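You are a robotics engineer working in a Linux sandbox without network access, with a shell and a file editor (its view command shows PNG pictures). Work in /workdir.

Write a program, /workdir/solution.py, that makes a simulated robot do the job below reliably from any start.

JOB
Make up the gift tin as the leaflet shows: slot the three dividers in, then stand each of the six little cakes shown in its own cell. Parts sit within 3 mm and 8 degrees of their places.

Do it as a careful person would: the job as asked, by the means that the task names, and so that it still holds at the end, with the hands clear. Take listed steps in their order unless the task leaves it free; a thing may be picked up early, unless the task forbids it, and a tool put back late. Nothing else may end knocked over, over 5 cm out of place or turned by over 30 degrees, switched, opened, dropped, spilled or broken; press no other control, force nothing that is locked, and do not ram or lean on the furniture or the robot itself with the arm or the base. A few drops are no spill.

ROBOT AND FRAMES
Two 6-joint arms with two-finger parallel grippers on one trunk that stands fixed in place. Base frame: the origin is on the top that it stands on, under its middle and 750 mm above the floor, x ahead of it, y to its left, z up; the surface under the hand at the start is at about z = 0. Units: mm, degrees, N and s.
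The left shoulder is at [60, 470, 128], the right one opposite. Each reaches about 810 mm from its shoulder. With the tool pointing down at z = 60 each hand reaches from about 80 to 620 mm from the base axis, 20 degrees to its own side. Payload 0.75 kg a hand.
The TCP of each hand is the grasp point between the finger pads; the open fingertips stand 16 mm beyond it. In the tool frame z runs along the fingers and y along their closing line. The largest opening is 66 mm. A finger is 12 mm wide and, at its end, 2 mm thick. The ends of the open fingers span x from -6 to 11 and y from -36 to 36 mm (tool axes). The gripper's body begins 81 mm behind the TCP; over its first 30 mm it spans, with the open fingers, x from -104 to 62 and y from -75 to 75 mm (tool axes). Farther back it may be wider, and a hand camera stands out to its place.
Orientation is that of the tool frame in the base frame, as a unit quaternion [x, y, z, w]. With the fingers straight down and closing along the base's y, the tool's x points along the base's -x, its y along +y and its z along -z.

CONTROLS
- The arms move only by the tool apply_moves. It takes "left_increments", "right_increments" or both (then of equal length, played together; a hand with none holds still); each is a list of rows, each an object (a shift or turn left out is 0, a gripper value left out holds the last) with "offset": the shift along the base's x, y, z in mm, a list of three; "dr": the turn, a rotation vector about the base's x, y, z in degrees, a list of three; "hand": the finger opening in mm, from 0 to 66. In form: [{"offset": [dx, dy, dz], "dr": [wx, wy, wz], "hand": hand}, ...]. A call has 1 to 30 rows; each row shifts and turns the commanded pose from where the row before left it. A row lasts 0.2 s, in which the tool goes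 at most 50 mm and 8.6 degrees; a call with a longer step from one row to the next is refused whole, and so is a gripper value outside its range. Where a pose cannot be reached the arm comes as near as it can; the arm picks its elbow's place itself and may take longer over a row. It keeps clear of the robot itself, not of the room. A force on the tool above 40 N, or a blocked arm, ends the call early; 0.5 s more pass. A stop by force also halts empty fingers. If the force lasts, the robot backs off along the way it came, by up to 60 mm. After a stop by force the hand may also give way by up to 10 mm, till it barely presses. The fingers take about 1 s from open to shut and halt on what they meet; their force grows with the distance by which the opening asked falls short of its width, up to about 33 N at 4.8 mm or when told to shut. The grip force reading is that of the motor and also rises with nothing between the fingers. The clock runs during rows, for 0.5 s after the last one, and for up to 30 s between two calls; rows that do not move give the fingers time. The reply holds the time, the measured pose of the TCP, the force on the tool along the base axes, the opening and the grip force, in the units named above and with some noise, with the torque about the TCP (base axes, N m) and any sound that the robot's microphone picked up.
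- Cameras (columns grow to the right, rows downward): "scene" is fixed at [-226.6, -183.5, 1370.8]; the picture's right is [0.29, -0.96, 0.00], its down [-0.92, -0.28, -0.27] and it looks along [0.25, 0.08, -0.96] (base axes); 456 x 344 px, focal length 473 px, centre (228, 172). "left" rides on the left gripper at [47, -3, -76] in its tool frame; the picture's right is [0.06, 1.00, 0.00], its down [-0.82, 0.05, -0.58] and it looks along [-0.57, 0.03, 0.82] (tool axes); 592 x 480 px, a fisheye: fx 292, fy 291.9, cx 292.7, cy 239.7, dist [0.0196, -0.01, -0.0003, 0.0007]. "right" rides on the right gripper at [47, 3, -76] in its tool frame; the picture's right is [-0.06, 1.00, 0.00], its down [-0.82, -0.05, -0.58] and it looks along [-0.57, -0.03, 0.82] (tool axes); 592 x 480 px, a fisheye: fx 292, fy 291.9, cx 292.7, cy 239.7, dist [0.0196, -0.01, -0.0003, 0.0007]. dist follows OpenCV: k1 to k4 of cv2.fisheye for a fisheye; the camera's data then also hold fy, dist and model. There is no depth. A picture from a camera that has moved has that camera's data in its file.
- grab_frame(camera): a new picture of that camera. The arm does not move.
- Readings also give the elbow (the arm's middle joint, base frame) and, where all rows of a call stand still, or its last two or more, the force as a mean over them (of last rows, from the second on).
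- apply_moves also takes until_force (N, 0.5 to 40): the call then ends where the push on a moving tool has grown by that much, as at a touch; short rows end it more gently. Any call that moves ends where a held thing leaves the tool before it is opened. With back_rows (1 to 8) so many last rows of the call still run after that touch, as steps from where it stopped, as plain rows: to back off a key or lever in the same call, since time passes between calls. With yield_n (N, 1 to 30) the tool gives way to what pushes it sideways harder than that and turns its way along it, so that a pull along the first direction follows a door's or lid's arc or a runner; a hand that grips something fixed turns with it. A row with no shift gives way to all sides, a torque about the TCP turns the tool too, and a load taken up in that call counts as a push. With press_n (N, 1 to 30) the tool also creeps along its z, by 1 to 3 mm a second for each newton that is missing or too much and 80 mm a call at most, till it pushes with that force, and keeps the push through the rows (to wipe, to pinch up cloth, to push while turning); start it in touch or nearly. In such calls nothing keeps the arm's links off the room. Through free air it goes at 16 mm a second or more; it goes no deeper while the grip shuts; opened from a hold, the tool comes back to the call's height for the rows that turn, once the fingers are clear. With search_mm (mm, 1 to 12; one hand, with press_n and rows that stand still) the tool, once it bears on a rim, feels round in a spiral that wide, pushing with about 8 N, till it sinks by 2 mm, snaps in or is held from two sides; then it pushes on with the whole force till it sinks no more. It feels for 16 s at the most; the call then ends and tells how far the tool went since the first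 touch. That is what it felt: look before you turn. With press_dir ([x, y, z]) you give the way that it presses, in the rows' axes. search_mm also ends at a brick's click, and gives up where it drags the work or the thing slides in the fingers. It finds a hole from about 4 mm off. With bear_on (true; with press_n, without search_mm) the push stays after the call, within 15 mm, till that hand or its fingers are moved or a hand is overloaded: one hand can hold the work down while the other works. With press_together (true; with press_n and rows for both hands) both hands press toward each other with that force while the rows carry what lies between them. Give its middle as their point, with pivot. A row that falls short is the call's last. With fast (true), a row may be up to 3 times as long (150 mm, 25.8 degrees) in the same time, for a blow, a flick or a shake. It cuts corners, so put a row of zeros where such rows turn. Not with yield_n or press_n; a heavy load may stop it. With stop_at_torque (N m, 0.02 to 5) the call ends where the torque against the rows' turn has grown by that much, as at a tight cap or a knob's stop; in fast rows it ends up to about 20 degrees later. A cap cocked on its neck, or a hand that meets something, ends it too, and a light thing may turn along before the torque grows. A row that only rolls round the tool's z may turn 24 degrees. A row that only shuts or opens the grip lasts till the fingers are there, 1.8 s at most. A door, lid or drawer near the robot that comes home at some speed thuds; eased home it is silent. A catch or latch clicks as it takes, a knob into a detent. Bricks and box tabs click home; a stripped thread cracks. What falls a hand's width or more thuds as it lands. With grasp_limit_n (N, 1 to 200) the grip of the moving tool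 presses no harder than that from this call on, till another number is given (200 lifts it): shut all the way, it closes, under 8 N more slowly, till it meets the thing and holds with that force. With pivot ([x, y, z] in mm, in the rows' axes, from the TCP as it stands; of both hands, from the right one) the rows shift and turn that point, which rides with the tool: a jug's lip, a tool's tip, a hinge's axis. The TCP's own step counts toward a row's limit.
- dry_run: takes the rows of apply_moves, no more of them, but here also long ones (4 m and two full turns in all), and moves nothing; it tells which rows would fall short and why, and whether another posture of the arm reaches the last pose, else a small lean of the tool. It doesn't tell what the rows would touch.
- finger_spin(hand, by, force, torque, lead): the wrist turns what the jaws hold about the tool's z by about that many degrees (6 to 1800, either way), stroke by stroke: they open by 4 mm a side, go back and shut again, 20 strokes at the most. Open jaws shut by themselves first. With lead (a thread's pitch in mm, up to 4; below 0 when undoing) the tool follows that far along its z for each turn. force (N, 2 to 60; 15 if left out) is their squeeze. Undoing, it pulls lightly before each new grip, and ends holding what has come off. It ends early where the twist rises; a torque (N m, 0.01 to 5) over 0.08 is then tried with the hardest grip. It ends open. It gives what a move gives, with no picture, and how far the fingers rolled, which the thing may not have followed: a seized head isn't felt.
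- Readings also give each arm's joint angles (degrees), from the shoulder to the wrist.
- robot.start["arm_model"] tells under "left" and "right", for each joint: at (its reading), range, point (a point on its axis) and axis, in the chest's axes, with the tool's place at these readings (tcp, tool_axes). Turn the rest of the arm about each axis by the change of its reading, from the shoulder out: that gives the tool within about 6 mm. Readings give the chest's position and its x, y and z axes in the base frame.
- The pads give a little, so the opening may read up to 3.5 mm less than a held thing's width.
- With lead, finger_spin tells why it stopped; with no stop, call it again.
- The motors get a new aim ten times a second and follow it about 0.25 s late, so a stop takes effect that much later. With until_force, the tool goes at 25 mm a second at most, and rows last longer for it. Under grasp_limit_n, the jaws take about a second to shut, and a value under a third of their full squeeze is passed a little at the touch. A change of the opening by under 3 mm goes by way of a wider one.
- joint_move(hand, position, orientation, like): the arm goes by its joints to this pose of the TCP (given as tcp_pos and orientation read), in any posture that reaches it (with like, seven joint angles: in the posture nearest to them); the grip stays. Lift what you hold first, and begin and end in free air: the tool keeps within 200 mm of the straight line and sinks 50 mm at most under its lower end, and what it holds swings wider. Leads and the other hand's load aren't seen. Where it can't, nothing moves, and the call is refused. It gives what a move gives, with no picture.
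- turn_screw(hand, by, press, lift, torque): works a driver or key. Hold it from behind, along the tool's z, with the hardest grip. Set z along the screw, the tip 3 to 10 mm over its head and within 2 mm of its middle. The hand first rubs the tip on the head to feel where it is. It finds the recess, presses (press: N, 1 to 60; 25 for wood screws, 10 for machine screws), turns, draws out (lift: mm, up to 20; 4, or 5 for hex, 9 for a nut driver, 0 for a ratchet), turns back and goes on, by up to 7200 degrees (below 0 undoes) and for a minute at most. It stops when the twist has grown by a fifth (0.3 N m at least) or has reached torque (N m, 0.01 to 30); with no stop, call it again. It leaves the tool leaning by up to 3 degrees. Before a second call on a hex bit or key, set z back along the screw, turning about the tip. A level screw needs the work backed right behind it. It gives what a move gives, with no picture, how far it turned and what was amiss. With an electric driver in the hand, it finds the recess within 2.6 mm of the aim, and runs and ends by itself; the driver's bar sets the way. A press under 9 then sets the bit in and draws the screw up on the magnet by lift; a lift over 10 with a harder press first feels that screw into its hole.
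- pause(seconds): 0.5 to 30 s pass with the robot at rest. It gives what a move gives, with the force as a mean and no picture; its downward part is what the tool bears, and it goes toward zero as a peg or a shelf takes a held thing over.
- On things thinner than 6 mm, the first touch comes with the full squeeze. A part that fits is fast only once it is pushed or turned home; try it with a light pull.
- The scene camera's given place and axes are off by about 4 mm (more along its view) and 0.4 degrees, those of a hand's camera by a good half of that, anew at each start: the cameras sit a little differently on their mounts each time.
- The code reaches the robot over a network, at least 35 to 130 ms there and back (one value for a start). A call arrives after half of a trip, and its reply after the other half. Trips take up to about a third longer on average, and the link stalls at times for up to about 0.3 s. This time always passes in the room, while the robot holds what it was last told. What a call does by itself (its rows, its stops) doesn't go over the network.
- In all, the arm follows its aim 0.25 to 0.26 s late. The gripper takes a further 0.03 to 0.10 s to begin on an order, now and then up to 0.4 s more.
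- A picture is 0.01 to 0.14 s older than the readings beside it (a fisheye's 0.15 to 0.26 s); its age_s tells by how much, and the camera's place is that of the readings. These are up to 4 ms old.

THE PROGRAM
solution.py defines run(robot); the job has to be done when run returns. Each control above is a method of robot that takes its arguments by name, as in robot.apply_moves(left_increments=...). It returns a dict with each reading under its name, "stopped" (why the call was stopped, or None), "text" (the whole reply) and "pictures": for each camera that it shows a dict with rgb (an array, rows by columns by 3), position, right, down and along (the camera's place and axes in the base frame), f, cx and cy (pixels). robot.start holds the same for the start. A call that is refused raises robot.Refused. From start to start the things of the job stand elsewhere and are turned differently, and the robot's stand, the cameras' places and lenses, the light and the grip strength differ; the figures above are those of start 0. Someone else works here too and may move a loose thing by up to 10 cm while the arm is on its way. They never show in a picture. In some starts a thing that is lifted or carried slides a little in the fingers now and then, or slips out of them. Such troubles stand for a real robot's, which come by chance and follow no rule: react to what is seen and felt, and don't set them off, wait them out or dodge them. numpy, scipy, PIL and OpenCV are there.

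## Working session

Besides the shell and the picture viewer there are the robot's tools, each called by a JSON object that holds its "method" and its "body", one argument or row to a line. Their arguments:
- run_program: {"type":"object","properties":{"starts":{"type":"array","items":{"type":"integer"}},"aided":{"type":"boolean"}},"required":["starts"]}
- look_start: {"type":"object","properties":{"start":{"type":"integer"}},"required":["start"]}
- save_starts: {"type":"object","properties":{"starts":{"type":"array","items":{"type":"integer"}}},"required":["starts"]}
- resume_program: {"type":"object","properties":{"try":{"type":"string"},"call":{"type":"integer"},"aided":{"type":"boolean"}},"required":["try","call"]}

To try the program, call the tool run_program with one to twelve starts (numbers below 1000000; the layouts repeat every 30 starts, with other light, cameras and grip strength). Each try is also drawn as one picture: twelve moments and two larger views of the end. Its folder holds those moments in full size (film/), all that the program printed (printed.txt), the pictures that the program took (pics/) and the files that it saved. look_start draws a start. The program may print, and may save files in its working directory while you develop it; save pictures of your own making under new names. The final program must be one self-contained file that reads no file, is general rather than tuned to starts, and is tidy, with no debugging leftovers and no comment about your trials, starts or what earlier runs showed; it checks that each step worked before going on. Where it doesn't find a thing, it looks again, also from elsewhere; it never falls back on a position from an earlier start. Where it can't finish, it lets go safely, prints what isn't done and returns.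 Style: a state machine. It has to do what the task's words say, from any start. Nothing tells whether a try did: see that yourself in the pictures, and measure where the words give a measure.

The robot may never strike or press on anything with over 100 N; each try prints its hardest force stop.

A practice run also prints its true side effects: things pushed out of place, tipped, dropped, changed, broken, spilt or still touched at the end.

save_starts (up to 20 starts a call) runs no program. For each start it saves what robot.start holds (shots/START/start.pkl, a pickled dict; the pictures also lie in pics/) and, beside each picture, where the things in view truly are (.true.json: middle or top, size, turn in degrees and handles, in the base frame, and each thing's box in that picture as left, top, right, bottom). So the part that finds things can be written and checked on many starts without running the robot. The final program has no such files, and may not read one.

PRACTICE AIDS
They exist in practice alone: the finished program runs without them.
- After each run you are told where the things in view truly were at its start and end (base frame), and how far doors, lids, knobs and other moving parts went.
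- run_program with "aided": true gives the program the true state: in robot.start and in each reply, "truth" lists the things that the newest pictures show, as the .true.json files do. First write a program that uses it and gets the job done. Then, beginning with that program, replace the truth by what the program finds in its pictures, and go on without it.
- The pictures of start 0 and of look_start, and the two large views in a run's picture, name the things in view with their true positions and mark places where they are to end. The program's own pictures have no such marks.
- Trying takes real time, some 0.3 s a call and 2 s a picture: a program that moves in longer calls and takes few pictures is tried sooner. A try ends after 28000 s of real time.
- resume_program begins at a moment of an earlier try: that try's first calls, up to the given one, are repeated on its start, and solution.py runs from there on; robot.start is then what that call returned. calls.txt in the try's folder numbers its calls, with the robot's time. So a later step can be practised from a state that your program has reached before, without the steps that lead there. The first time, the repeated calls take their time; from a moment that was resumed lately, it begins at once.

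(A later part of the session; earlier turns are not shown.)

```bash
cd /workdir; cat > tab.py <<'E'
import json,glob,pickle,sys,os
for s in sorted(int(x) for x in os.listdir('shots')):
    T={}
    for c in ['scene','left','right']:
        for t in json.load(open(f'shots/{s}/pics/000_{c}.true.json'))['things']:
            if 'size' not in t: print('      ',t); continue
            T[(t['name'],tuple(t['centre']))]=t
    d=pickle.load(open(f'shots/{s}/start.pkl','rb'))
    print('==',s,d['left_tcp_pos'],d['right_tcp_pos'],d['pictures']['scene']['position'],d['pictures']['scene']['f'],d['arm_model']['left']['point'][1])
    o=[]
    for k in sorted(T):
        t=T[k];n=t['name']
        n={'gift tin':'TIN','gift tin leaflet':'LEAF'}.get(n,n.split()[0][:5])
        o.append('%s(%d,%d,%d y%d%s)'%(n,*t['centre'],t['yaw'],' TILT%d'%t['tilt'] if t['tilt'] else ''))
    print('    ',' '.join(o))
E
python3 tab.py > tab.txt; cat tab.txt
```

```text
== 0 [351.7, 34.3, 219.4] [358.4, -398.9, 255.5] [-226.6 -183.5 1370.8] 472.6 [60.0, 470.0, 0.0]
     apric(262,-190,24 y72) blue(190,-45,9 y-90) choco(35,-137,18 y28 TILT72) cocon(188,-253,25 y-17) TIN(190,-45,22 y-90) LEAF(451,-47,133 y-95) green(262,-256,23 y81) lemon(262,-322,24 y90) long(190,120,21 y-180) pink(91,-248,24 y2) purpl(118,-190,23 y90) raspb(194,-193,24 y165) short(190,170,21 y-180) short(190,220,21 y-180)
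== 1 [342.8, 80.5, 216.6] [292.0, -200.2, 278.0] [-120.3  248.6  954.2] 351.6 [60.0, 470.0, 0.0]
     apric(262,-140,24 y72) blue(190,5,9 y-90) choco(63,-169,25 y-105) cocon(190,-272,25 y99) TIN(190,5,22 y-90) LEAF(453,59,133 y-92) green(262,-206,23 y81) lemon(262,-272,24 y90) long(190,170,21 y-180) pink(204,-203,24 y-56) purpl(118,-140,23 y90) raspb(84,-67,24 y-94) short(190,220,21 y-180) short(190,270,21 y-180)
== 2 [320.4, 150.2, 277.3] [324.8, -136.2, 240.9] [-104.5 -110.7 1288.5] 472.6 [60.0, 470.0, 0.0]
     apric(362,-140,24 y72) blue(290,5,9 y-90) choco(304,-183,25 y12) cocon(395,-26,25 y-5) TIN(290,5,22 y-90) LEAF(570,-23,133 y-92) green(193,-3,23 y158) lemon(362,-272,24 y90) long(290,170,21 y-180) pink(92,-85,16 y102) purpl(218,-140,23 y90) raspb(274,-124,24 y-92) short(290,220,21 y-180) short(290,270,21 y-180)
== 3 [333.5, 114.7, 216.9] [318.8, -148.8, 218.1] [ -85.7  -57.9 1010.6] 383.7 [60.0, 470.0, 0.0]
     apric(262,-140,24 y72) blue(190,5,9 y-90) choco(89,-211,25 y-179) cocon(24,-83,16 y94 TILT102) TIN(190,5,22 y-90) LEAF(454,96,133 y-95) green(199,-204,23 y-114) lemon(262,-272,24 y90) long(190,170,21 y-180) pink(118,-272,24 y108) purpl(118,-140,23 y90) raspb(-60,-75,16 y60) short(190,220,21 y-180) short(190,270,21 y-180)
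== 4 [286.8, 16.5, 216.5] [436.1, -389.0, 219.1] [-199.3 -495.3  881.4] 472.6 [60.0, 470.0, 0.0]
     apric(262,-140,24 y72) blue(190,5,9 y-90) choco(110,-210,25 y-159) cocon(190,-272,25 y99) TIN(190,5,22 y-90) LEAF(469,59,133 y-88) green(301,-198,23 y0) lemon(262,-272,24 y90) long(190,170,21 y-180) pink(182,-200,24 y-161) purpl(118,-140,23 y90) raspb(28,-146,14 y31 TILT108) short(190,220,21 y-180) short(190,270,21 y-180)
== 5 [310.8, 168.1, 241.7] [335.4, -105.7, 239.1] [-186.9 -493.6  723.1] 440.1 [60.0, 470.0, 0.0]
     apric(262,-140,24 y72) blue(190,5,9 y-90) choco(295,29,25 y20) cocon(190,-272,25 y99) TIN(190,5,22 y-90) LEAF(457,64,133 y-87) green(262,-206,23 y81) lemon(204,-200,24 y-158) long(190,170,21 y-180) pink(293,-46,24 y119) purpl(118,-140,23 y90) raspb(69,-104,24 y87) short(190,220,21 y-180) short(190,270,21 y-180)
== 6 [375.8, 297.6, 241.7] [350.0, -36.6, 215.7] [ -59.1 -368.1  804. ] 419.1 [60.0, 470.0, 0.0]
     apric(362,-140,24 y72) blue(290,5,9 y-90) choco(196,-20,25 y95) cocon(181,-79,25 y-82) TIN(290,5,22 y-90) LEAF(545,69,133 y-88) green(399,-76,23 y172) lemon(389,-11,24 y143) long(290,170,21 y-180) pink(283,-197,24 y111) purpl(218,-140,23 y90) raspb(107,-136,16 y-75) short(290,220,21 y-180) short(290,270,21 y-180)
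== 7 [348.0, 54.7, 216.1] [362.6, -205.7, 218.1] [ 25.5 209.6 976.3] 410.1 [60.0, 470.0, 0.0]
     apric(412,-190,24 y72) blue(340,-45,9 y-90) choco(340,-190,25 y81) cocon(340,-322,25 y99) TIN(340,-45,22 y-90) LEAF(600,-71,133 y-91) green(195,-125,19 y-140 TILT20) lemon(87,-114,16 y8) long(340,120,21 y-180) pink(268,-322,24 y108) purpl(268,-190,23 y90) raspb(307,-250,24 y56) short(340,170,21 y-180) short(340,220,21 y-180)
       {'name': 'door lever', 'centre': [676.0, 711.0, 271.0], 'handles': [[598.0, 742.0, 272.0]], 'moves': 'turns', 'axis': [-1.0, 0.0, 0.0], 'pivot': [656.0, 672.0, 270.0], 'now': -0.0, 'shut_open': [0.0, 40.0]}
       {'name': 'door lever', 'centre': [676.0, 711.0, 271.0], 'handles': [[598.0, 742.0, 272.0]], 'moves': 'turns', 'axis': [-1.0, 0.0, 0.0], 'pivot': [656.0, 672.0, 270.0], 'now': -0.0, 'shut_open': [0.0, 40.0], 'box': [453, 436, 473, 456]}
       {'name': 'door lever', 'centre': [676.0, 711.0, 271.0], 'handles': [[598.0, 742.0, 272.0]], 'moves': 'turns', 'axis': [-1.0, 0.0, 0.0], 'pivot': [656.0, 672.0, 270.0], 'now': -0.0, 'shut_open': [0.0, 40.0]}
== 8 [395.7, 470.2, 260.3] [310.7, -449.5, 268.1] [-269.  -453.5  959. ] 411.6 [60.0, 470.0, 0.0]
     apric(312,-240,24 y72) blue(240,-95,9 y-90) choco(79,-195,16 y91 TILT99) cocon(240,-372,25 y99) TIN(240,-95,22 y-90) LEAF(500,-87,133 y-93) green(347,-303,23 y175) lemon(312,-372,24 y90) long(240,70,21 y-180) pink(221,-280,24 y102) purpl(168,-240,23 y90) raspb(96,-307,20 y47 TILT21) short(240,120,21 y-180) short(240,170,21 y-180)
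== 9 [331.3, 120.4, 217.9] [327.4, -129.1, 217.8] [ -86.9 -195.8  977.7] 396.2 [60.0, 470.0, 0.0]
     apric(262,-140,24 y72) blue(190,5,9 y-90) choco(44,-99,20 y-61 TILT19) cocon(173,-125,25 y-138) TIN(190,5,22 y-90) LEAF(456,-19,133 y-91) green(276,-196,23 y107) lemon(262,-272,24 y90) long(190,170,21 y-180) pink(-45,-163,16 y149) purpl(118,-140,23 y90) raspb(207,-200,24 y82) short(190,220,21 y-180) short(190,270,21 y-180)
== 10 [315.8, 159.6, 242.5] [341.1, -85.8, 217.1] [-114.3  203.4  942. ] 352.9 [60.0, 470.0, 0.0]
     apric(262,-140,24 y72) blue(190,5,9 y-90) choco(111,133,25 y85) cocon(195,-196,25 y-58) TIN(190,5,22 y-90) LEAF(441,43,133 y-89) green(14,-91,15 y0) lemon(262,-272,24 y90) long(190,170,21 y-180) pink(118,-272,24 y108) purpl(118,-140,23 y90) raspb(118,-206,24 y99) short(190,220,21 y-180) short(190,270,21 y-180)
== 11 [286.3, 37.1, 261.8] [386.2, -349.8, 219.6] [  78.4 -239.3  930.5] 428.5 [60.0, 470.0, 0.0]
     apric(362,-240,24 y72) blue(290,-95,9 y-90) choco(361,-302,25 y150) cocon(288,-305,25 y-143) TIN(290,-95,22 y-90) LEAF(545,-94,133 y-87) green(126,-288,17 y65 TILT94) lemon(395,-126,24 y138) long(290,70,21 y-180) pink(109,-110,16 y-157) purpl(218,-240,23 y90) raspb(218,-306,24 y99) short(290,120,21 y-180) short(290,170,21 y-180)
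       {'name': 'door lever', 'centre': [726.0, 711.0, 271.0], 'handles': [[648.0, 742.0, 272.0]], 'moves': 'turns', 'axis': [-1.0, 0.0, 0.0], 'pivot': [706.0, 672.0, 270.0], 'now': -0.0, 'shut_open': [0.0, 40.0]}
       {'name': 'door lever', 'centre': [726.0, 711.0, 271.0], 'handles': [[648.0, 742.0, 272.0]], 'moves': 'turns', 'axis': [-1.0, 0.0, 0.0], 'pivot': [706.0, 672.0, 270.0], 'now': -0.0, 'shut_open': [0.0, 40.0], 'box': [440, 448, 461, 473]}
       {'name': 'door lever', 'centre': [726.0, 711.0, 271.0], 'handles': [[648.0, 742.0, 272.0]], 'moves': 'turns', 'axis': [-1.0, 0.0, 0.0], 'pivot': [706.0, 672.0, 270.0], 'now': -0.0, 'shut_open': [0.0, 40.0]}
== 12 [395.7, 468.9, 245.7] [303.0, -421.3, 252.2] [  31.6  -92.3 1128.8] 277.3 [60.0, 470.0, 0.0]
     apric(362,-240,24 y72) blue(290,-95,9 y-90) choco(105,-237,17 y-12) cocon(290,-372,25 y99) TIN(290,-95,22 y-90) LEAF(569,-149,133 y-91) green(261,-290,23 y102) lemon(331,-309,24 y71) long(290,70,21 y-180) pink(218,-372,24 y108) purpl(218,-240,23 y90) raspb(166,-189,24 y-156) short(290,120,21 y-180) short(290,170,21 y-180)
== 13 [342.1, 88.0, 246.4] [310.8, -280.6, 272.9] [  36.     2.3 1006.1] 402.7 [60.0, 470.0, 0.0]
     apric(412,-190,24 y72) blue(340,-45,9 y-90) choco(124,-205,17 y111) cocon(340,-322,25 y99) TIN(340,-45,22 y-90) LEAF(598,-63,133 y-88) green(412,-256,23 y81) lemon(349,-223,24 y-148) long(340,120,21 y-180) pink(226,-132,24 y-64) purpl(268,-190,23 y90) raspb(441,-61,24 y3) short(340,170,21 y-180) short(340,220,21 y-180)
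== 14 [351.7, 31.7, 218.9] [395.2, -468.6, 220.0] [-127.7 -194.5 1077.3] 420.2 [60.0, 470.0, 0.0]
     apric(262,-140,24 y72) blue(190,5,9 y-90) choco(65,-195,25 y177) cocon(190,-272,25 y99) TIN(190,5,22 y-90) LEAF(467,67,133 y-91) green(286,-32,23 y-105) lemon(262,-272,24 y90) long(190,170,21 y-180) pink(25,-68,16 y-131 TILT99) purpl(118,-140,23 y90) raspb(199,-188,24 y128) short(190,220,21 y-180) short(190,270,21 y-180)
== 15 [286.9, 15.1, 216.4] [269.7, -230.2, 335.4] [-123.8   62.   996.1] 472.6 [60.0, 470.0, 0.0]
     apric(412,-190,24 y72) blue(340,-45,9 y-90) choco(75,-129,17 y-60) cocon(340,-322,25 y99) TIN(340,-45,22 y-90) LEAF(603,-59,133 y-95) green(412,-256,23 y81) lemon(412,-322,24 y90) long(340,120,21 y-180) pink(194,-69,16 y7) purpl(268,-190,23 y90) raspb(346,-215,24 y3) short(340,170,21 y-180) short(340,220,21 y-180)
== 16 [318.8, 152.0, 218.4] [326.1, -131.3, 217.8] [-155.4  -31.   970.8] 453.7 [60.0, 470.0, 0.0]
     apric(262,-140,24 y72) blue(190,5,9 y-90) choco(92,34,25 y172) cocon(190,-272,25 y99) TIN(190,5,22 y-90) LEAF(441,44,133 y-92) green(211,-210,23 y9) lemon(262,-272,24 y90) long(190,170,21 y-180) pink(76,-198,24 y152) purpl(118,-140,23 y90) raspb(-54,-110,16 y107) short(190,220,21 y-180) short(190,270,21 y-180)
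== 17 [328.7, 129.6, 241.7] [360.8, -209.5, 218.6] [ -76.5 -201.5  981.6] 408.9 [60.0, 470.0, 0.0]
     apric(362,-140,24 y72) blue(290,5,9 y-90) choco(161,-112,25 y42) cocon(287,-122,25 y-68) TIN(290,5,22 y-90) LEAF(556,110,133 y-88) green(394,-2,23 y142) lemon(362,-272,24 y90) long(290,170,21 y-180) pink(302,-187,24 y-68) purpl(218,-140,23 y90) raspb(389,55,24 y-89) short(290,220,21 y-180) short(290,270,21 y-180)
== 18 [336.7, 106.1, 217.5] [364.3, -202.7, 218.2] [-39.4 154.2 991.1] 472.1 [60.0, 470.0, 0.0]
     apric(412,-190,24 y72) blue(340,-45,9 y-90) choco(238,-11,25 y-7) cocon(147,-74,17 y-43) TIN(340,-45,22 y-90) LEAF(605,30,133 y-88) green(447,-91,23 y86) lemon(113,-219,16 y-9) long(340,120,21 y-180) pink(326,-233,24 y1) purpl(268,-190,23 y90) raspb(244,-258,24 y76) short(340,170,21 y-180) short(340,220,21 y-180)
== 19 [335.7, 107.9, 217.9] [310.8, -167.8, 250.9] [  10.8  -59.  1035. ] 374.3 [60.0, 470.0, 0.0]
     apric(412,-190,24 y72) blue(340,-45,9 y-90) choco(392,-253,25 y36) cocon(328,-246,25 y-123) TIN(340,-45,22 y-90) LEAF(585,92,133 y-89) green(444,-93,23 y-109) lemon(147,-13,16 y120) long(340,120,21 y-180) pink(80,-135,16 y1) purpl(268,-190,23 y90) raspb(268,-256,24 y99) short(340,170,21 y-180) short(340,220,21 y-180)
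== 20 [347.7, 56.0, 216.0] [424.2, -336.1, 218.7] [  62.1 -213.6  991.2] 328.8 [60.0, 470.0, 0.0]
     apric(412,-190,24 y72) blue(340,-45,9 y-90) choco(195,-250,20 y-36 TILT20) cocon(340,-322,25 y99) TIN(340,-45,22 y-90) LEAF(613,5,133 y-92) green(402,-256,23 y58) lemon(173,-131,16 y-87 TILT98) long(340,120,21 y-180) pink(447,-117,24 y-16) purpl(268,-190,23 y90) raspb(342,-240,24 y-49) short(340,170,21 y-180) short(340,220,21 y-180)
== 21 [324.0, 140.6, 218.2] [363.6, -204.5, 218.5] [ 86.5  99.2 980.8] 339.9 [60.0, 470.0, 0.0]
     apric(362,-140,24 y72) blue(290,5,9 y-90) choco(290,-140,25 y81) cocon(311,-202,25 y8) TIN(290,5,22 y-90) LEAF(556,35,133 y-95) green(362,-206,23 y81) lemon(362,-272,24 y90) long(290,170,21 y-180) pink(128,-4,16 y126) purpl(218,-140,23 y90) raspb(149,-169,20 y-96 TILT26) short(290,220,21 y-180) short(290,270,21 y-180)
== 22 [347.4, 58.2, 216.7] [274.8, -223.4, 303.8] [-26.4 183.4 950. ] 395.4 [60.0, 470.0, 0.0]
     apric(312,-240,24 y72) blue(240,-95,9 y-90) choco(231,-283,25 y96) cocon(342,-146,25 y144) TIN(240,-95,22 y-90) LEAF(509,-55,133 y-92) green(312,-306,23 y81) lemon(97,-184,20 y115 TILT22) long(240,70,21 y-180) pink(168,-372,24 y108) purpl(168,-240,23 y90) raspb(95,-273,20 y156 TILT20) short(240,120,21 y-180) short(240,170,21 y-180)
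== 23 [323.0, 143.1, 217.9] [276.2, -80.8, 257.3] [-193.6 -153.7  947.8] 389.2 [60.0, 470.0, 0.0]
     apric(262,-140,24 y72) blue(190,5,9 y-90) choco(66,-86,25 y6) cocon(295,-19,25 y-18) TIN(190,5,22 y-90) LEAF(464,29,133 y-90) green(124,-192,23 y-179) lemon(262,-272,24 y90) long(190,170,21 y-180) pink(118,-272,24 y108) purpl(118,-140,23 y90) raspb(189,-208,24 y-87) short(190,220,21 y-180) short(190,270,21 y-180)
== 24 [334.3, 112.0, 217.3] [317.2, -153.2, 218.4] [ 34.5  31.7 990.1] 424.2 [60.0, 470.0, 0.0]
     apric(362,-140,24 y72) blue(290,5,9 y-90) choco(165,-99,25 y-113) cocon(290,-272,25 y99) TIN(290,5,22 y-90) LEAF(553,30,133 y-92) green(303,-128,23 y179) lemon(126,-192,16 y9 TILT102) long(290,170,21 y-180) pink(218,-272,24 y108) purpl(218,-140,23 y90) raspb(379,-198,24 y147) short(290,220,21 y-180) short(290,270,21 y-180)
== 25 [330.0, 127.1, 259.8] [311.5, -164.9, 268.8] [-153.8  102.7 1278.3] 472.6 [60.0, 470.0, 0.0]
     apric(412,-190,24 y72) blue(340,-45,9 y-90) choco(340,-190,25 y81) cocon(119,-29,17 y92) TIN(340,-45,22 y-90) LEAF(607,17,133 y-95) green(427,-246,23 y166) lemon(248,-118,24 y92) long(340,120,21 y-180) pink(268,-322,24 y108) purpl(268,-190,23 y90) raspb(194,-214,16 y149) short(340,170,21 y-180) short(340,220,21 y-180)
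== 26 [339.9, 93.0, 217.2] [326.0, -132.7, 251.2] [ 92.6 184.1 929.8] 393.3 [60.0, 470.0, 0.0]
     apric(412,-190,24 y72) blue(340,-45,9 y-90) choco(351,-193,25 y48) cocon(177,-158,16 y85 TILT104) TIN(340,-45,22 y-90) LEAF(594,10,133 y-91) green(382,-251,23 y-6) lemon(439,-103,24 y173) long(340,120,21 y-180) pink(268,-322,24 y108) purpl(268,-190,23 y90) raspb(226,-253,24 y134) short(340,170,21 y-180) short(340,220,21 y-180)
== 27 [347.2, 56.6, 216.5] [295.0, -297.1, 317.0] [ 23.5 115.8 953.1] 315.6 [60.0, 470.0, 0.0]
     apric(312,-190,24 y72) blue(240,-45,9 y-90) choco(240,-190,25 y81) cocon(260,-249,25 y96) TIN(240,-45,22 y-90) LEAF(504,-42,133 y-90) green(74,-51,15 y-85) lemon(312,-322,24 y90) long(240,120,21 y-180) pink(319,-248,24 y40) purpl(168,-190,23 y90) raspb(95,-249,19 y-143 TILT20) short(240,170,21 y-180) short(240,220,21 y-180)
== 28 [338.0, 101.0, 259.8] [290.7, -200.4, 290.0] [-527.5  829.7 1320. ] 472.6 [60.0, 470.0, 0.0]
     apric(412,-190,24 y72) blue(340,-45,9 y-90) choco(120,-43,17 y-73) cocon(344,-188,25 y93) TIN(340,-45,22 y-90) LEAF(599,-45,133 y-93) green(328,-254,23 y4) lemon(412,-322,24 y90) long(340,120,21 y-180) pink(196,-210,19 y-150 TILT21) purpl(268,-190,23 y90) raspb(392,-245,24 y-5) short(340,170,21 y-180) short(340,220,21 y-180)
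== 29 [285.7, 43.3, 269.6] [345.7, -234.5, 244.0] [ -96.3  -56.1 1008.6] 377.4 [60.0, 470.0, 0.0]
     apric(412,-190,24 y72) blue(340,-45,9 y-90) choco(128,-160,17 y-170) cocon(323,-257,25 y16) TIN(340,-45,22 y-90) LEAF(614,41,133 y-88) green(440,-87,23 y41) lemon(412,-322,24 y90) long(340,120,21 y-180) pink(153,-69,16 y30) purpl(268,-190,23 y90) raspb(249,-238,24 y-84) short(340,170,21 y-180) short(340,220,21 y-180)
== 30 [351.1, 37.6, 217.7] [310.0, -342.3, 306.9] [-17.8 162.2 992.4] 308.2 [60.0, 470.0, 0.0]
     apric(262,-190,24 y72) blue(190,-45,9 y-90) choco(36,-137,18 y28 TILT72) cocon(188,-253,25 y-17) TIN(190,-45,22 y-90) LEAF(451,-47,133 y-95) green(262,-256,23 y81) lemon(262,-322,24 y90) long(190,120,21 y-180) pink(91,-248,24 y2) purpl(118,-190,23 y90) raspb(194,-193,24 y165) short(190,170,21 y-180) short(190,220,21 y-180)
== 31 [343.7, 76.5, 216.2] [347.7, -231.7, 219.0] [-112.2  127.6  986.6] 368.5 [60.0, 470.0, 0.0]
     apric(262,-140,24 y72) blue(190,5,9 y-90) choco(63,-169,25 y-105) cocon(190,-272,25 y99) TIN(190,5,22 y-90) LEAF(453,59,133 y-92) green(262,-206,23 y81) lemon(262,-272,24 y90) long(190,170,21 y-180) pink(204,-203,24 y-56) purpl(118,-140,23 y90) raspb(84,-67,24 y-94) short(190,220,21 y-180) short(190,270,21 y-180)
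== 32 [337.7, 103.9, 253.7] [318.4, -151.6, 271.7] [-221.  -448.5  673. ] 465.1 [60.0, 470.0, 0.0]
     apric(362,-140,24 y72) blue(290,5,9 y-90) choco(304,-183,25 y12) cocon(395,-26,25 y-5) TIN(290,5,22 y-90) LEAF(570,-23,133 y-92) green(193,-3,23 y158) lemon(362,-272,24 y90) long(290,170,21 y-180) pink(92,-85,16 y102) purpl(218,-140,23 y90) raspb(274,-124,24 y-92) short(290,220,21 y-180) short(290,270,21 y-180)
== 33 [334.6, 110.5, 217.0] [358.3, -212.6, 219.0] [ -97.3  -59.6 1007.7] 400.0 [60.0, 470.0, 0.0]
     apric(262,-140,24 y72) blue(190,5,9 y-90) choco(89,-211,25 y-179) cocon(24,-83,16 y94 TILT102) TIN(190,5,22 y-90) LEAF(454,96,133 y-95) green(199,-204,23 y-114) lemon(262,-272,24 y90) long(190,170,21 y-180) pink(118,-272,24 y108) purpl(118,-140,23 y90) raspb(-60,-75,16 y60) short(190,220,21 y-180) short(190,270,21 y-180)
== 34 [281.6, 60.7, 272.4] [339.1, -244.4, 256.7] [-56.7   5.2 979.4] 440.7 [60.0, 470.0, 0.0]
     apric(262,-140,24 y72) blue(190,5,9 y-90) choco(110,-210,25 y-159) cocon(190,-272,25 y99) TIN(190,5,22 y-90) LEAF(469,60,133 y-88) green(301,-198,23 y0) lemon(262,-272,24 y90) long(190,170,21 y-180) pink(182,-200,24 y-161) purpl(118,-140,23 y90) raspb(28,-146,14 y31 TILT108) short(190,220,21 y-180) short(190,270,21 y-180)
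== 35 [369.1, 194.3, 217.6] [271.0, -98.4, 272.2] [-189.7  297.7 1240.7] 472.6 [60.0, 470.0, 0.0]
     apric(262,-140,24 y72) blue(190,5,9 y-90) choco(295,29,25 y20) cocon(190,-272,25 y99) TIN(190,5,22 y-90) LEAF(457,64,133 y-87) green(262,-206,23 y81) lemon(204,-200,24 y-158) long(190,170,21 y-180) pink(293,-46,24 y119) purpl(118,-140,23 y90) raspb(69,-104,24 y87) short(190,220,21 y-180) short(190,270,21 y-180)
== 36 [355.1, 220.2, 218.7] [346.7, -60.1, 241.9] [ 60.4 781.3 366.7] 471.9 [60.0, 470.0, 0.0]
     apric(362,-140,24 y72) blue(290,5,9 y-90) choco(196,-20,25 y95) cocon(181,-79,25 y-82) TIN(290,5,22 y-90) LEAF(545,70,133 y-88) green(399,-76,23 y172) lemon(389,-11,24 y143) long(290,170,21 y-180) pink(283,-197,24 y112) purpl(218,-140,23 y90) raspb(107,-136,16 y-75) short(290,220,21 y-180) short(290,270,21 y-180)
== 37 [341.8, 87.0, 216.3] [308.0, -172.2, 260.4] [  59.3  -90.6 1025.9] 329.3 [60.0, 470.0, 0.0]
     apric(412,-190,24 y72) blue(340,-45,9 y-90) choco(340,-190,25 y81) cocon(340,-322,25 y99) TIN(340,-45,22 y-90) LEAF(600,-71,133 y-91) green(195,-125,19 y-140 TILT20) lemon(87,-114,16 y8) long(340,120,21 y-180) pink(268,-322,24 y108) purpl(268,-190,23 y90) raspb(307,-250,24 y56) short(340,170,21 y-180) short(340,220,21 y-180)
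== 38 [288.2, -7.0, 215.8] [393.5, -428.0, 286.1] [ -14.6  -69.7 1038.2] 376.9 [60.0, 470.0, 0.0]
     apric(312,-240,24 y72) blue(240,-95,9 y-90) choco(79,-195,16 y91 TILT99) cocon(240,-372,25 y99) TIN(240,-95,22 y-90) LEAF(500,-87,133 y-93) green(347,-303,23 y175) lemon(312,-372,24 y90) long(240,70,21 y-180) pink(221,-280,24 y102) purpl(168,-240,23 y90) raspb(96,-307,20 y47 TILT21) short(240,120,21 y-180) short(240,170,21 y-180)
== 39 [338.4, 101.0, 258.2] [326.3, -132.6, 217.8] [-74.7 158.1 984.8] 355.9 [60.0, 470.0, 0.0]
     apric(262,-140,24 y72) blue(190,5,9 y-90) choco(44,-99,20 y-61 TILT19) cocon(173,-125,25 y-138) TIN(190,5,22 y-90) LEAF(456,-19,133 y-91) green(276,-196,23 y107) lemon(262,-272,24 y90) long(190,170,21 y-180) pink(-45,-163,16 y149) purpl(118,-140,23 y90) raspb(207,-200,24 y82) short(190,220,21 y-180) short(190,270,21 y-180)
```

```bash
cd /workdir; python3 -c "
import cv2,numpy as np
a=cv2.imread('shots/32/pics/000_scene.png');b=cv2.imread('shots/36/pics/000_scene.png')
cv2.imwrite('pics/m.png',cv2.resize(np.hstack([a,b]),None,fx=2,fy=2,interpolation=cv2.INTER_CUBIC))
"
```

```text
(no output)
```

View /workdir/pics/m.png

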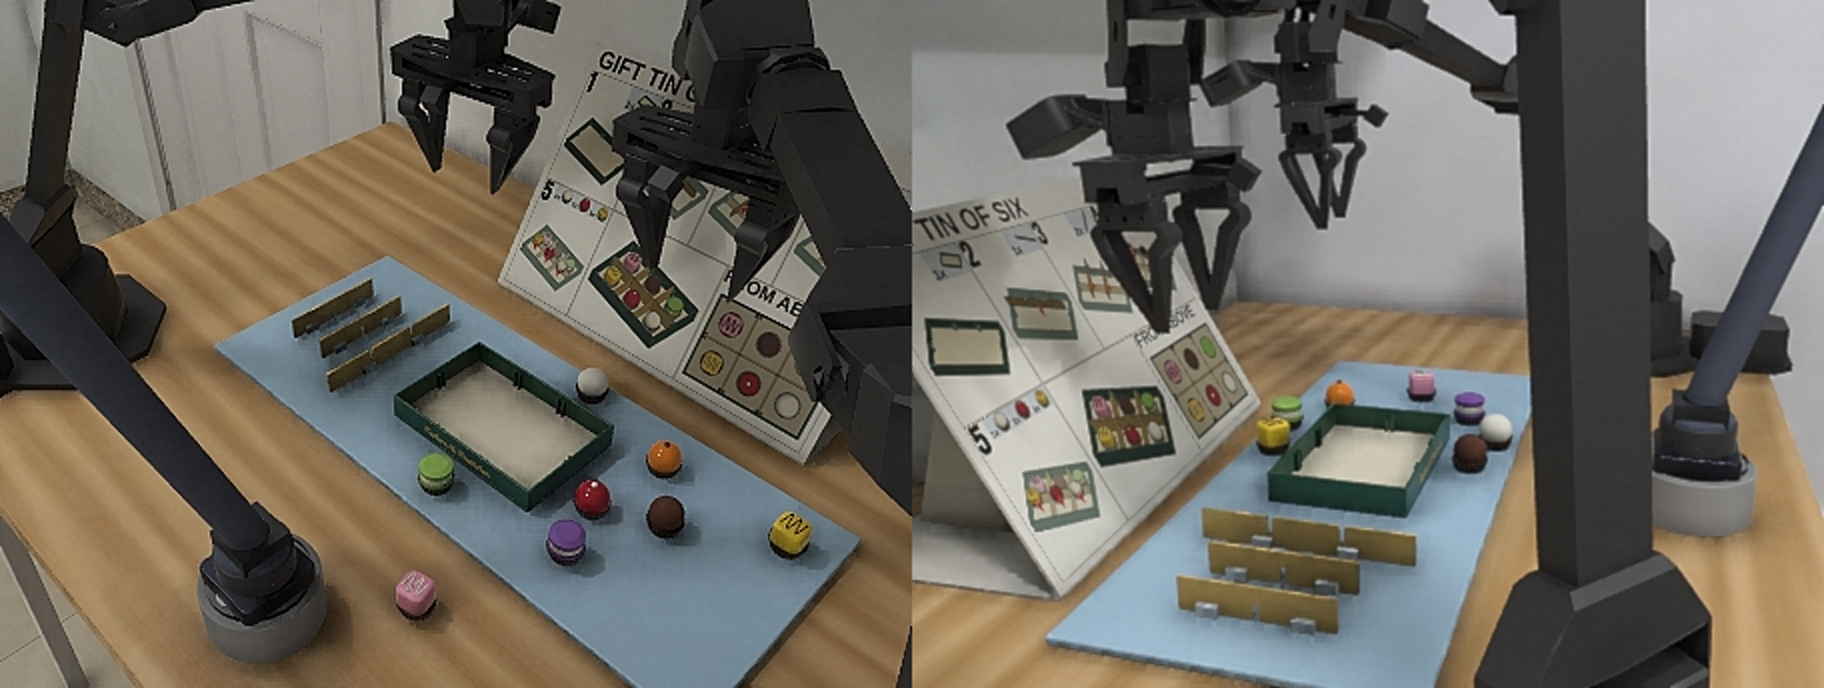

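```bash
cd /workdir; mkdir -p dev; cat > dev/base0.py <<'E'
import numpy as np, pickle, os, time
from scipy.spatial.transform import Rotation as Rot
LOG=[]
def down(yaw=0,pitch=0,roll=0):
    # yaw about base z; pitch about tool y; roll about tool x
    return Rot.from_euler('z',yaw,degrees=True).as_matrix()@np.diag([-1.,1,-1])@Rot.from_euler('YX',[pitch,roll],degrees=True).as_matrix()
class X:
    def __init__(s,robot):
        s.r=robot; s.last=robot.start; s.n=0
    def pose(s,h):
        return np.array(s.last[h+'_tcp_pos'],float),Rot.from_quat(s.last[h+'_orientation']).as_matrix()
    def rows(s,h,rows,**k):
        s.last=s.r.apply_moves(**{h+'_increments':rows},**k)
        l=s.last
        print('  t',l['time_s'],h,l[h+'_tcp_pos'],np.round(Rot.from_matrix(s.pose(h)[1]@np.diag([-1.,1,-1])).as_rotvec(degrees=True),2),l[h+'_force'],l[h+'_gripper_width'],l[h+'_grip_force'],l[h+'_joint angles'],l['stopped'],list(l.get('pictures',{}) or {}))
        return l
    def step(s,h,d=(0,0,0),w=(0,0,0),hand=None,v=30,wait=1,**k):
        d=np.array(d,float);w=np.array(w,float)
        n=int(max(1,np.ceil(np.linalg.norm(d)/v),np.ceil(np.linalg.norm(w)/7)))
        rows=[{'offset':list(d/n),'dr':list(w/n)} for i in range(n)]+[{'offset':[0,0,0]} for i in range(wait)]
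        if hand is not None: rows[0]['hand']=hand
        while rows:
            l=s.rows(h,rows[:30],**k); rows=rows[30:]
        return l
    def go(s,h,p,R,it=1,**k):
        for i in range(it):
            p0,R0=s.pose(h)
            s.step(h,np.array(p)-p0,Rot.from_matrix(R@R0.T).as_rotvec(degrees=True),**k)
    def pic(s,c,tag=''):
        r=s.r.grab_frame(camera=c)
        LOG.append(dict(tag=tag,cam=c,pic=r['pictures'][c],reply={k:v for k,v in r.items() if k!='pictures'},last={k:v for k,v in s.last.items() if k!='pictures'}))
        print('pic',len(LOG)-1,c,tag)
        return r
    def save(s):
        pickle.dump(LOG,open('log.pkl','wb'))
E
cat dev/base0.py > solution.py; cat >> solution.py <<'E'
def run(robot):
    x=X(robot)
    print(os.getcwd(), [a for a in dir(robot) if not a.startswith('_')])
    for i in range(3): x.step('left',wait=0)
    print(x.last['text'])
    x.go('right',[250,-330,220],down(0))
    x.go('left',[230,190,160],down(0),it=2); r=x.pic('left','div')
    print(r['text'], r.keys())
    x.go('left',[250,170,70],down(0),it=2); x.pic('left','div')
    x.go('left',[290,330,70],down(-90),it=2); x.pic('left','div side')
    x.go('left',[290,220,60],down(-90),it=2); x.pic('left','div side')
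    x.go('left',[290,80,120],down(-90),it=2); x.pic('left','tin')
    x.go('left',[290,5,70],down(-90),it=2); x.pic('left','tin')
    x.go('left',[290,-60,65],down(-90),it=2); x.pic('left','tin'); x.pic('scene')
    x.go('left',[290,35,65],down(0),it=2); x.pic('left','tin')
    x.go('left',[330,35,60],down(0),it=2); x.pic('left','tin')
    x.go('left',[230,5,130],down(0),it=2); x.pic('left','tin')
    x.go('left',[250,300,200],down(0),it=1)
    x.go('right',[330,-150,160],down(0),it=2); x.pic('right','leaf')
    x.go('right',[380,-120,160],down(0,-20),it=2); x.pic('right','leaf')
    x.go('right',[400,-30,190],down(0,-25),it=2); x.pic('right','leaf');x.pic('scene')
    x.go('right',[230,-180,130],down(0),it=2); x.pic('right','cakes')
    x.go('right',[340,-272,70],down(0),it=2); x.pic('right','cakes')
    x.go('right',[270,-150,70],down(0),it=2); x.pic('right','cakes')
    x.go('right',[290,-100,70],down(90),it=2); x.pic('right','cakes')
    x.go('right',[290,-30,60],down(90),it=2); x.pic('right','cakes')
    x.save()
E
```

```text
(no output)
```

{"method": "run_program", "body": {
  "starts": [2],
  "aided": true
}}

```text
start 2: the program ran to its end; ended at 62 s after 61 calls; force stops 0; side effects: none; picture: runs/004_start2/film.png
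truly, at the start (base frame, mm): long divider middle [290.0, 170.0, 21.0], turned -180.0 degrees; short divider middle [290.0, 220.0, 21.0], turned -180.0 degrees; short divider middle [290.0, 270.0, 21.0], turned -180.0 degrees; pink fondant cake middle [92.0, -85.0, 16.0], turned 102.0 degrees; chocolate truffle middle [304.0, -183.0, 25.0], turned 12.0 degrees; green macaron middle [193.0, -3.0, 23.0], turned 158.0 degrees; lemon fondant cake middle [362.0, -272.0, 24.0], turned 90.0 degrees; raspberry dome middle [274.0, -124.0, 24.0], turned -92.0 degrees; coconut ball middle [395.0, -26.0, 25.0], turned -5.0 degrees; apricot dome middle [362.0, -140.0, 24.0], turned 72.0 degrees; purple macaron middle [218.0, -140.0, 23.0], turned 90.0 degrees; gift tin middle [290.0, 5.0, 22.0], turned -90.0 degrees; blue pastry board middle [290.0, 5.0, 9.0], turned -90.0 degrees; gift tin leaflet middle [570.0, -23.0, 133.0], turned -92.0 degrees
truly, at the end (base frame, mm): long divider middle [290.0, 170.0, 21.0], turned -180.0 degrees; short divider middle [290.0, 220.0, 21.0], turned -180.0 degrees; short divider middle [290.0, 270.0, 21.0], turned -180.0 degrees; pink fondant cake middle [92.0, -85.0, 16.0], turned 102.0 degrees; chocolate truffle middle [304.0, -183.0, 25.0], turned 12.0 degrees; green macaron middle [193.0, -3.0, 23.0], turned 158.0 degrees; lemon fondant cake middle [362.0, -272.0, 24.0], turned 90.0 degrees; raspberry dome middle [274.0, -124.0, 24.0], turned -92.0 degrees; coconut ball middle [395.0, -26.0, 25.0], turned -5.0 degrees; gift tin middle [290.0, 5.0, 22.0], turned -90.0 degrees; blue pastry board middle [290.0, 5.0, 9.0], turned -90.0 degrees; apricot dome middle [362.0, -140.0, 24.0], turned 72.0 degrees; purple macaron middle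 [218.0, -140.0, 23.0], turned 90.0 degrees; gift tin leaflet middle [570.0, -23.0, 133.0], turned -92.0 degrees
2, 69.9] None []
pic 10 left tin
  t 37.3 left [251.2, 292.7, 218.1] [-2.06 -0.57  0.23] [5.0, -5.2, 3.5] 66.1 0.1 [42.0, -19.7, 0.0, 112.1, 1.1, 85.8, 42.1] None []
  t 39.5 right [329.7, -152.9, 156.8] [-0.46  0.11  0.34] [-5.1, -8.9, -3.0] 66.1 0.0 [49.7, 12.3, 0.0, 87.7, -0.2, 80.4, 49.3] None []
  t 40.5 right [331.6, -150.8, 158.7] [ 0.   -0.23 -0.23] [-7.1, -8.1, -2.5] 66.1 0.1 [49.7, 12.4, 0.0, 87.1, -0.1, 80.4, 49.8] None []
pic 11 right leaf
  t 41.9 right [378.5, -120.1, 156.9] [ -0.23 -19.45   0.35] [-4.5, -7.1, -2.3] 66.1 0.1 [54.3, 15.4, 0.0, 85.4, -16.9, 68.6, 58.6] None []
  t 42.9 right [380.2, -119.4, 157.6] [  0.   -19.92   0.12] [-2.7, -4.9, -0.9] 66.1 0.1 [54.3, 15.4, 0.0, 85.3, -17.3, 68.2, 59.0] None []
pic 12 right leaf
  t 44.5 right [401.4, -28.1, 192.1] [  0.46 -25.43  -0.35] [-8.0, -13.9, -4.5] 66.1 0.1 [59.9, 32.3, 0.0, 53.5, -21.9, 81.3, 61.0] None []
  t 45.5 right [401.0, -29.0, 190.6] [ -0.23 -25.07   0.  ] [-0.7, -1.2, 0.1] 66.1 0.1 [59.9, 32.6, 0.0, 53.1, -21.9, 82.0, 60.5] None []
pic 13 right leaf
pic 14 scene 
  t 48.0 right [228.8, -179.7, 132.3] [-0.11 -0.34 -0.11] [4.2, 8.1, 0.4] 66.1 0.0 [60.0, -1.5, 0.0, 110.4, -0.3, 70.9, 60.2] None []
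  t 48.9 right [229.3, -180.0, 131.6] [ 0.23  0.   -0.11] [1.1, 4.0, 0.6] 66.1 0.0 [59.7, -1.5, 0.0, 110.6, 0.1, 70.8, 59.7] None []
pic 15 right cakes
  t 51.0 right [338.4, -271.3, 74.2] [ 0.69 -0.11 -0.23] [1.5, 2.0, 3.3] 66.1 0.2 [35.2, 3.9, 0.0, 115.9, 0.6, 59.7, 35.1] None []
  t 51.9 right [339.0, -272.6, 68.3] [-0.11  0.34  0.34] [-2.9, -1.9, 0.3] 66.1 0.1 [35.2, 5.0, 0.0, 115.9, 0.2, 59.5, 34.8] None []
pic 16 right cakes
  t 53.8 right [269.9, -154.6, 67.5] [-0.46  0.11  0.34] [-4.7, -7.7, -0.6] 66.1 0.0 [56.4, 11.2, 0.0, 107.4, -0.1, 61.8, 56.0] None []
  t 54.7 right [271.1, -151.7, 69.0] [-0.23 -0.11 -0.23] [-3.2, -6.8, -0.6] 66.1 0.1 [56.6, 11.5, 0.0, 106.7, -0.2, 62.0, 56.8] None []
pic 17 right cakes
  t 58.2 right [290.9, -97.8, 69.5] [ 1.02  1.65 89.51] [-4.8, -8.2, -0.1] 66.1 0.2 [57.6, 21.6, 0.0, 91.2, 1.3, 68.5, -32.5] None []
  t 59.1 right [292.1, -96.9, 65.7] [ 0.13  0.51 90.4 ] [5.5, 9.4, -1.3] 66.1 0.0 [58.0, 21.6, 0.0, 91.9, 0.2, 66.9, -32.5] None []
pic 18 right cakes
  t 60.6 right [288.0, -32.6, 61.7] [ 0.13 -0.51 90.16] [-5.0, -11.4, -1.0] 66.1 0.0 [62.5, 31.2, 0.0, 76.7, -0.1, 71.7, -27.7] None []
  t 61.5 right [290.1, -29.5, 60.4] [-0.38  0.38 89.92] [-6.2, -12.0, -0.7] 66.1 0.1 [62.5, 32.5, 0.0, 74.7, -0.2, 73.1, -27.4] None []
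pic 19 right cakes
```

```bash
cd /workdir; ls runs/004_start2 runs/004_start2/*/; head -90 runs/004_start2/printed.txt | cut -c1-260; head -5 runs/004_start2/calls.txt | cut -c1-300
```

```text
runs/004_start2:
calls.txt
film
film.png
log.pkl
pics
printed.txt
solution.py

runs/004_start2/film/:
00_0s.png
01_6s.png
02_13s.png
03_19s.png
04_25s.png
05_25s.png
06_37s.png
07_43s.png
08_46s.png
09_51s.png
10_58s.png
11_62s.png

runs/004_start2/pics/:
000_left.json
000_left.png
000_right.json
000_right.png
000_scene.json
000_scene.png
008_left.json
008_left.png
011_left.json
011_left.png
015_left.json
015_left.png
018_left.json
018_left.png
022_left.json
022_left.png
025_left.json
025_left.png
029_left.json
029_left.png
030_scene.json
030_scene.png
033_left.json
033_left.png
037_left.json
037_left.png
040_left.json
040_left.png
045_right.json
045_right.png
049_right.json
049_right.png
052_right.json
052_right.png
053_scene.json
053_scene.png
056_right.json
056_right.png
060_right.json
060_right.png
063_right.json
063_right.png
067_right.json
067_right.png
070_right.json
070_right.png
/workdir/runs/004_start2 ['Refused', 'start']
  t 0.8 left [320.3, 150.5, 277.3] [ 1.03  0.8  -0.23] [-0.9, 1.2, -1.0] 66.1 0.1 [50.8, 12.9, 0.0, 63.7, 0.0, 104.7, 50.5] None []
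  t 1.6 left [320.3, 150.5, 277.3] [ 1.03  0.8  -0.23] [-1.8, 1.6, -2.0] 66.1 0.1 [50.8, 12.9, 0.0, 63.7, 0.0, 104.7, 50.5] None []
  t 2.3 left [320.3, 150.5, 277.3] [ 1.03  0.8  -0.23] [-0.8, 1.1, -0.7] 66.1 0.1 [50.8, 12.9, 0.0, 63.7, 0.0, 104.7, 50.5] None []
time_s: 2.3
left_tcp_pos: [320.3, 150.5, 277.3]
left_orientation: [0.002, 1.0, 0.009, -0.007]
left_force: [-0.8, 1.1, -0.7]
left_mean force: [-0.89, 1.11, -1.29]
left_moment: [-0.12, -0.06, -0.01]
left_gripper_width: 66.1
left_grip_force: 0.1
left_joint angles: [50.8, 12.9, 0.0, 63.7, 0.0, 104.7, 50.5]
left_elbow: [139.1, 373.1, 407.0]
right_tcp_pos: [324.2, -136.7, 241.1]
right_orientation: [-0.004, 1.0, -0.009, -0.009]
right_force: [-2.5, -4.7, -2.8]
right_mean force: [-3.27, -3.91, -3.38]
right_moment: [0.09, -0.02, 0.01]
right_gripper_width: 66.1
right_grip_force: 0.1
right_joint angles: [51.5, 14.4, 0.0, 68.5, 0.1, 98.5, 51.0]
right_elbow: [142.0, -366.0, 404.1]
left joints allow a turn about the tool's z of: [220.0, -120.0]
chest position: [0.0, 0.1, 127.9]
chest axes: [[1.0, 0.0, 0.0], [0.0, 1.0, 0.0], [0.0, 0.0, 1.0]]
  t 4.5 right [249.8, -328.7, 227.0] [ 0.57 -0.34 -0.11] [4.2, 5.0, 3.8] 66.1 0.1 [36.5, -23.6, 0.0, 113.6, 0.3, 89.3, 36.5] None []
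  t 6.4 left [230.8, 190.8, 161.8] [0.   0.11 0.11] [6.0, -7.1, 1.8] 66.1 0.1 [58.5, -4.4, 0.0, 108.0, 0.1, 76.5, 58.6] None []
  t 7.4 left [229.8, 191.1, 159.7] [0.   0.11 0.11] [5.6, -7.1, 0.7] 66.1 0.0 [58.6, -4.5, 0.0, 108.4, 0.1, 76.2, 58.7] None []
pic 0 left div
taken dict_keys(['stopped', 'text', 'taken', 'truth', 'pictures'])
  t 9.1 left [246.6, 169.8, 75.0] [-0.92 -0.69 -0.34] [-0.7, -1.4, 3.7] 66.1 0.0 [58.2, 5.5, 0.0, 113.7, -0.1, 59.8, 57.9] None []
  t 10.0 left [247.9, 172.9, 67.6] [0.23 0.   0.11] [-2.1, 2.8, 1.5] 66.1 0.1 [57.7, 6.7, 0.0, 113.7, -0.1, 59.9, 57.9] None []
pic 1 left div
  t 13.5 left [291.1, 325.7, 68.4] [ -0.76   1.15 -89.83] [5.7, -5.6, -0.4] 66.1 0.0 [31.7, -6.4, 0.0, 129.7, 0.4, 57.9, -58.4] None []
  t 14.4 left [289.8, 330.0, 70.6] [ -0.38   0.13 -89.84] [6.6, -5.3, -1.6] 66.1 0.1 [31.2, -7.9, 0.0, 130.8, 0.2, 57.3, -58.7] None []
pic 2 left div side
  t 16.1 left [290.2, 226.7, 58.1] [  0.25  -0.13 -90.32] [-4.1, 5.8, -0.4] 66.1 0.1 [46.7, 4.6, 0.0, 118.5, -0.3, 56.8, -43.6] None []
  t 17.0 left [289.6, 220.4, 60.8] [  0.25  -0.13 -89.84] [-5.3, 6.6, -0.6] 66.1 0.1 [47.6, 5.1, 0.0, 117.4, -0.3, 57.6, -42.1] None []
pic 3 left div side
  t 19.1 left [291.3, 78.1, 117.3] [  0.51   0.25 -90.16] [-5.2, 10.5, -2.8] 66.1 0.0 [59.7, 21.3, 0.0, 82.0, -0.5, 77.1, -30.4] None []
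  t 20.0 left [290.1, 78.5, 117.5] [  0.51   0.64 -90.16] [-2.6, 6.8, -3.4] 66.1 0.0 [59.7, 21.3, 0.0, 82.0, -0.3, 77.4, -30.4] None []
pic 4 left tin
  t 21.4 left [290.4, 8.4, 71.0] [ -0.13  -0.25 -90.  ] [-6.0, 12.9, -0.6] 66.1 0.1 [63.5, 35.4, 0.0, 67.5, 0.0, 76.8, -26.5] None []
  t 22.4 left [291.5, 5.2, 70.2] [ -0.13  -0.38 -89.84] [-6.6, 14.0, -1.0] 66.1 0.0 [63.5, 36.3, 0.0, 66.2, 0.0, 77.3, -26.3] None []
pic 5 left tin
  t 23.9 left [290.6, -62.0, 63.1] [  0.13   0.38 -90.08] [-7.5, 21.1, -2.8] 66.1 0.1 [66.6, 55.7, 0.0, 31.5, 0.0, 93.2, -23.6] None []
  t 24.8 left [290.6, -62.1, 63.1] [  0.13   0.25 -90.08] [2.4, -4.8, 1.0] 66.1 0.0 [66.6, 55.6, 0.0, 31.6, 0.0, 93.1, -23.6] None []
pic 6 left tin
pic 7 scene 
  t 28.3 left [285.0, 33.5, 60.7] [ 2.52 -0.8  -0.34] [6.3, -12.5, -1.7] 66.1 0.0 [63.5, 32.5, 0.0, 74.7, -1.9, 74.7, 63.7] None []
  t 29.3 left [291.0, 35.8, 65.8] [ 0.34 -0.23  0.46] [5.0, -10.6, -2.2] 66.1 0.0 [62.1, 31.0, 0.0, 76.2, -0.3, 72.9, 62.5] None []
pic 8 left tin
  t 30.5 left [329.2, 37.7, 67.4] [-0.92 -0.34  0.34] [-9.2, 12.5, -1.4] 66.1 0.1 [58.0, 33.8, 0.0, 71.1, 0.2, 74.2, 58.2] None []
  t 31.5 left [330.7, 35.1, 60.6] [ 0.    0.34 -0.11] [-6.3, 10.6, 0.0] 66.1 0.1 [58.0, 35.5, 0.0, 69.4, 0.3, 75.2, 57.8] None []
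pic 9 left tin
  t 33.3 left [231.7, 6.4, 116.5] [ 1.38  0.46 -0.34] [-0.1, 0.0, -5.5] 66.1 0.0 [69.7, 30.2, 0.0, 67.6, 0.1, 83.7, 69.3] None []
  t 34.3 left [232.4, 4.0, 130.0] [ 0.11 -0.23  0.11] [-0.1, 0.8, -5.0] 66.1 0.0 [69.8, 29.3, 0.0, 66.6, -0.2, 84.2, 69.9] None []
pic 10 left tin
  t 37.3 left [251.2, 292.7, 218.1] [-2.06 -0.57  0.23] [5.0, -5.2, 3.5] 66.1 0.1 [42.0, -19.7, 0.0, 112.1, 1.1, 85.8, 42.1] None []
  t 39.5 right [329.7, -152.9, 156.8] [-0.46  0.11  0.34] [-5.1, -8.9, -3.0] 66.1 0.0 [49.7, 12.3, 0.0, 87.7, -0.2, 80.4, 49.3] None []
  t 40.5 right [331.6, -150.8, 158.7] [ 0.   -0.23 -0.23] [-7.1, -8.1, -2.5] 66.1 0.1 [49.7, 12.4, 0.0, 87.1, -0.1, 80.4, 49.8] None []
pic 11 right leaf
  t 41.9 right [378.5, -120.1, 156.9] [ -0.23 -19.45   0.35] [-4.5, -7.1, -2.3] 66.1 0.1 [54.3, 15.4, 0.0, 85.4, -16.9, 68.6, 58.6] None []
  t 42.9 right [380.2, -119.4, 157.6] [  0.   -19.92   0.12] [-2.7, -4.9, -0.9] 66.1 0.1 [54.3, 15.4, 0.0, 85.3, -17.3, 68.2, 59.0] None []
pic 12 right leaf
  t 44.5 right [401.4, -28.1, 192.1] [  0.46 -25.43  -0.35] [-8.0, -13.9, -4.5] 66.1 0.1 [59.9, 32.3, 0.0, 53.5, -21.9, 81.3, 61.0] None []
  t 45.5 right [401.0, -29.0, 190.6] [ -0.23 -25.07   0.  ] [-0.7, -1.2, 0.1] 66.1 0.1 [59.9, 32.6, 0.0, 53.1, -21.9, 82.0, 60.5] None []
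pic 13 right leaf
pic 14 scene 
  t 48.0 right [228.8, -179.7, 132.3] [-0.11 -0.34 -0.11] [4.2, 8.1, 0.4] 66.1 0.0 [60.0, -1.5, 0.0, 110.4, -0.3, 70.9, 60.2] None []
  t 48.9 right [229.3, -180.0, 131.6] [ 0.23  0.   -0.11] [1.1, 4.0, 0.6] 66.1 0.0 [59.7, -1.5, 0.0, 110.6, 0.1, 70.8, 59.7] None []
pic 15 right cakes
  t 51.0 right [338.4, -271.3, 74.2] [ 0.69 -0.11 -0.23] [1.5, 2.0, 3.3] 66.1 0.2 [35.2, 3.9, 0.0, 115.9, 0.6, 59.7, 35.1] None []
  t 51.9 right [339.0, -272.6, 68.3] [-0.11  0.34  0.34] [-2.9, -1.9, 0.3] 66.1 0.1 [35.2, 5.0, 0.0, 115.9, 0.2, 59.5, 34.8] None []
pic 16 right cakes
  t 53.8 right [269.9, -154.6, 67.5] [-0.46  0.11  0.34] [-4.7, -7.7, -0.6] 66.1 0.0 [56.4, 11.2, 0.0, 107.4, -0.1, 61.8, 56.0] None []
  t 54.7 right [271.1, -151.7, 69.0] [-0.23 -0.11 -0.23] [-3.2, -6.8, -0.6] 66.1 0.1 [56.6, 11.5, 0.0, 106.7, -0.2, 62.0, 56.8] None []
pic 17 right cakes
  t 58.2 right [290.9, -97.8, 69.5] [ 1.02  1.65 89.51] [-4.8, -8.2, -0.1] 66.1 0.2 [57.6, 21.6, 0.0, 91.2, 1.3, 68.5, -32.5] None []
  t 59.1 right [292.1, -96.9, 65.7] [ 0.13  0.51 90.4 ] [5.5, 9.4, -1.3] 66.1 0.0 [58.0, 21.6, 0.0, 91.9, 0.2, 66.9, -32.5] None []
pic 18 right cakes
  t 60.6 right [288.0, -32.6, 61.7] [ 0.13 -0.51 90.16] [-5.0, -11.4, -1.0] 66.1 0.0 [62.5, 31.2, 0.0, 76.7, -0.1, 71.7, -27.7] None []
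  t 61.5 right [290.1, -29.5, 60.4] [-0.38  0.38 89.92] [-6.2, -12.0, -0.7] 66.1 0.1 [62.5, 32.5, 0.0, 74.7, -0.2, 73.1, -27.4] None []
pic 19 right cakes
1 0.8 s apply_moves
2 1.6 s apply_moves
3 2.3 s apply_moves
4 4.5 s apply_moves
5 6.4 s apply_moves
```

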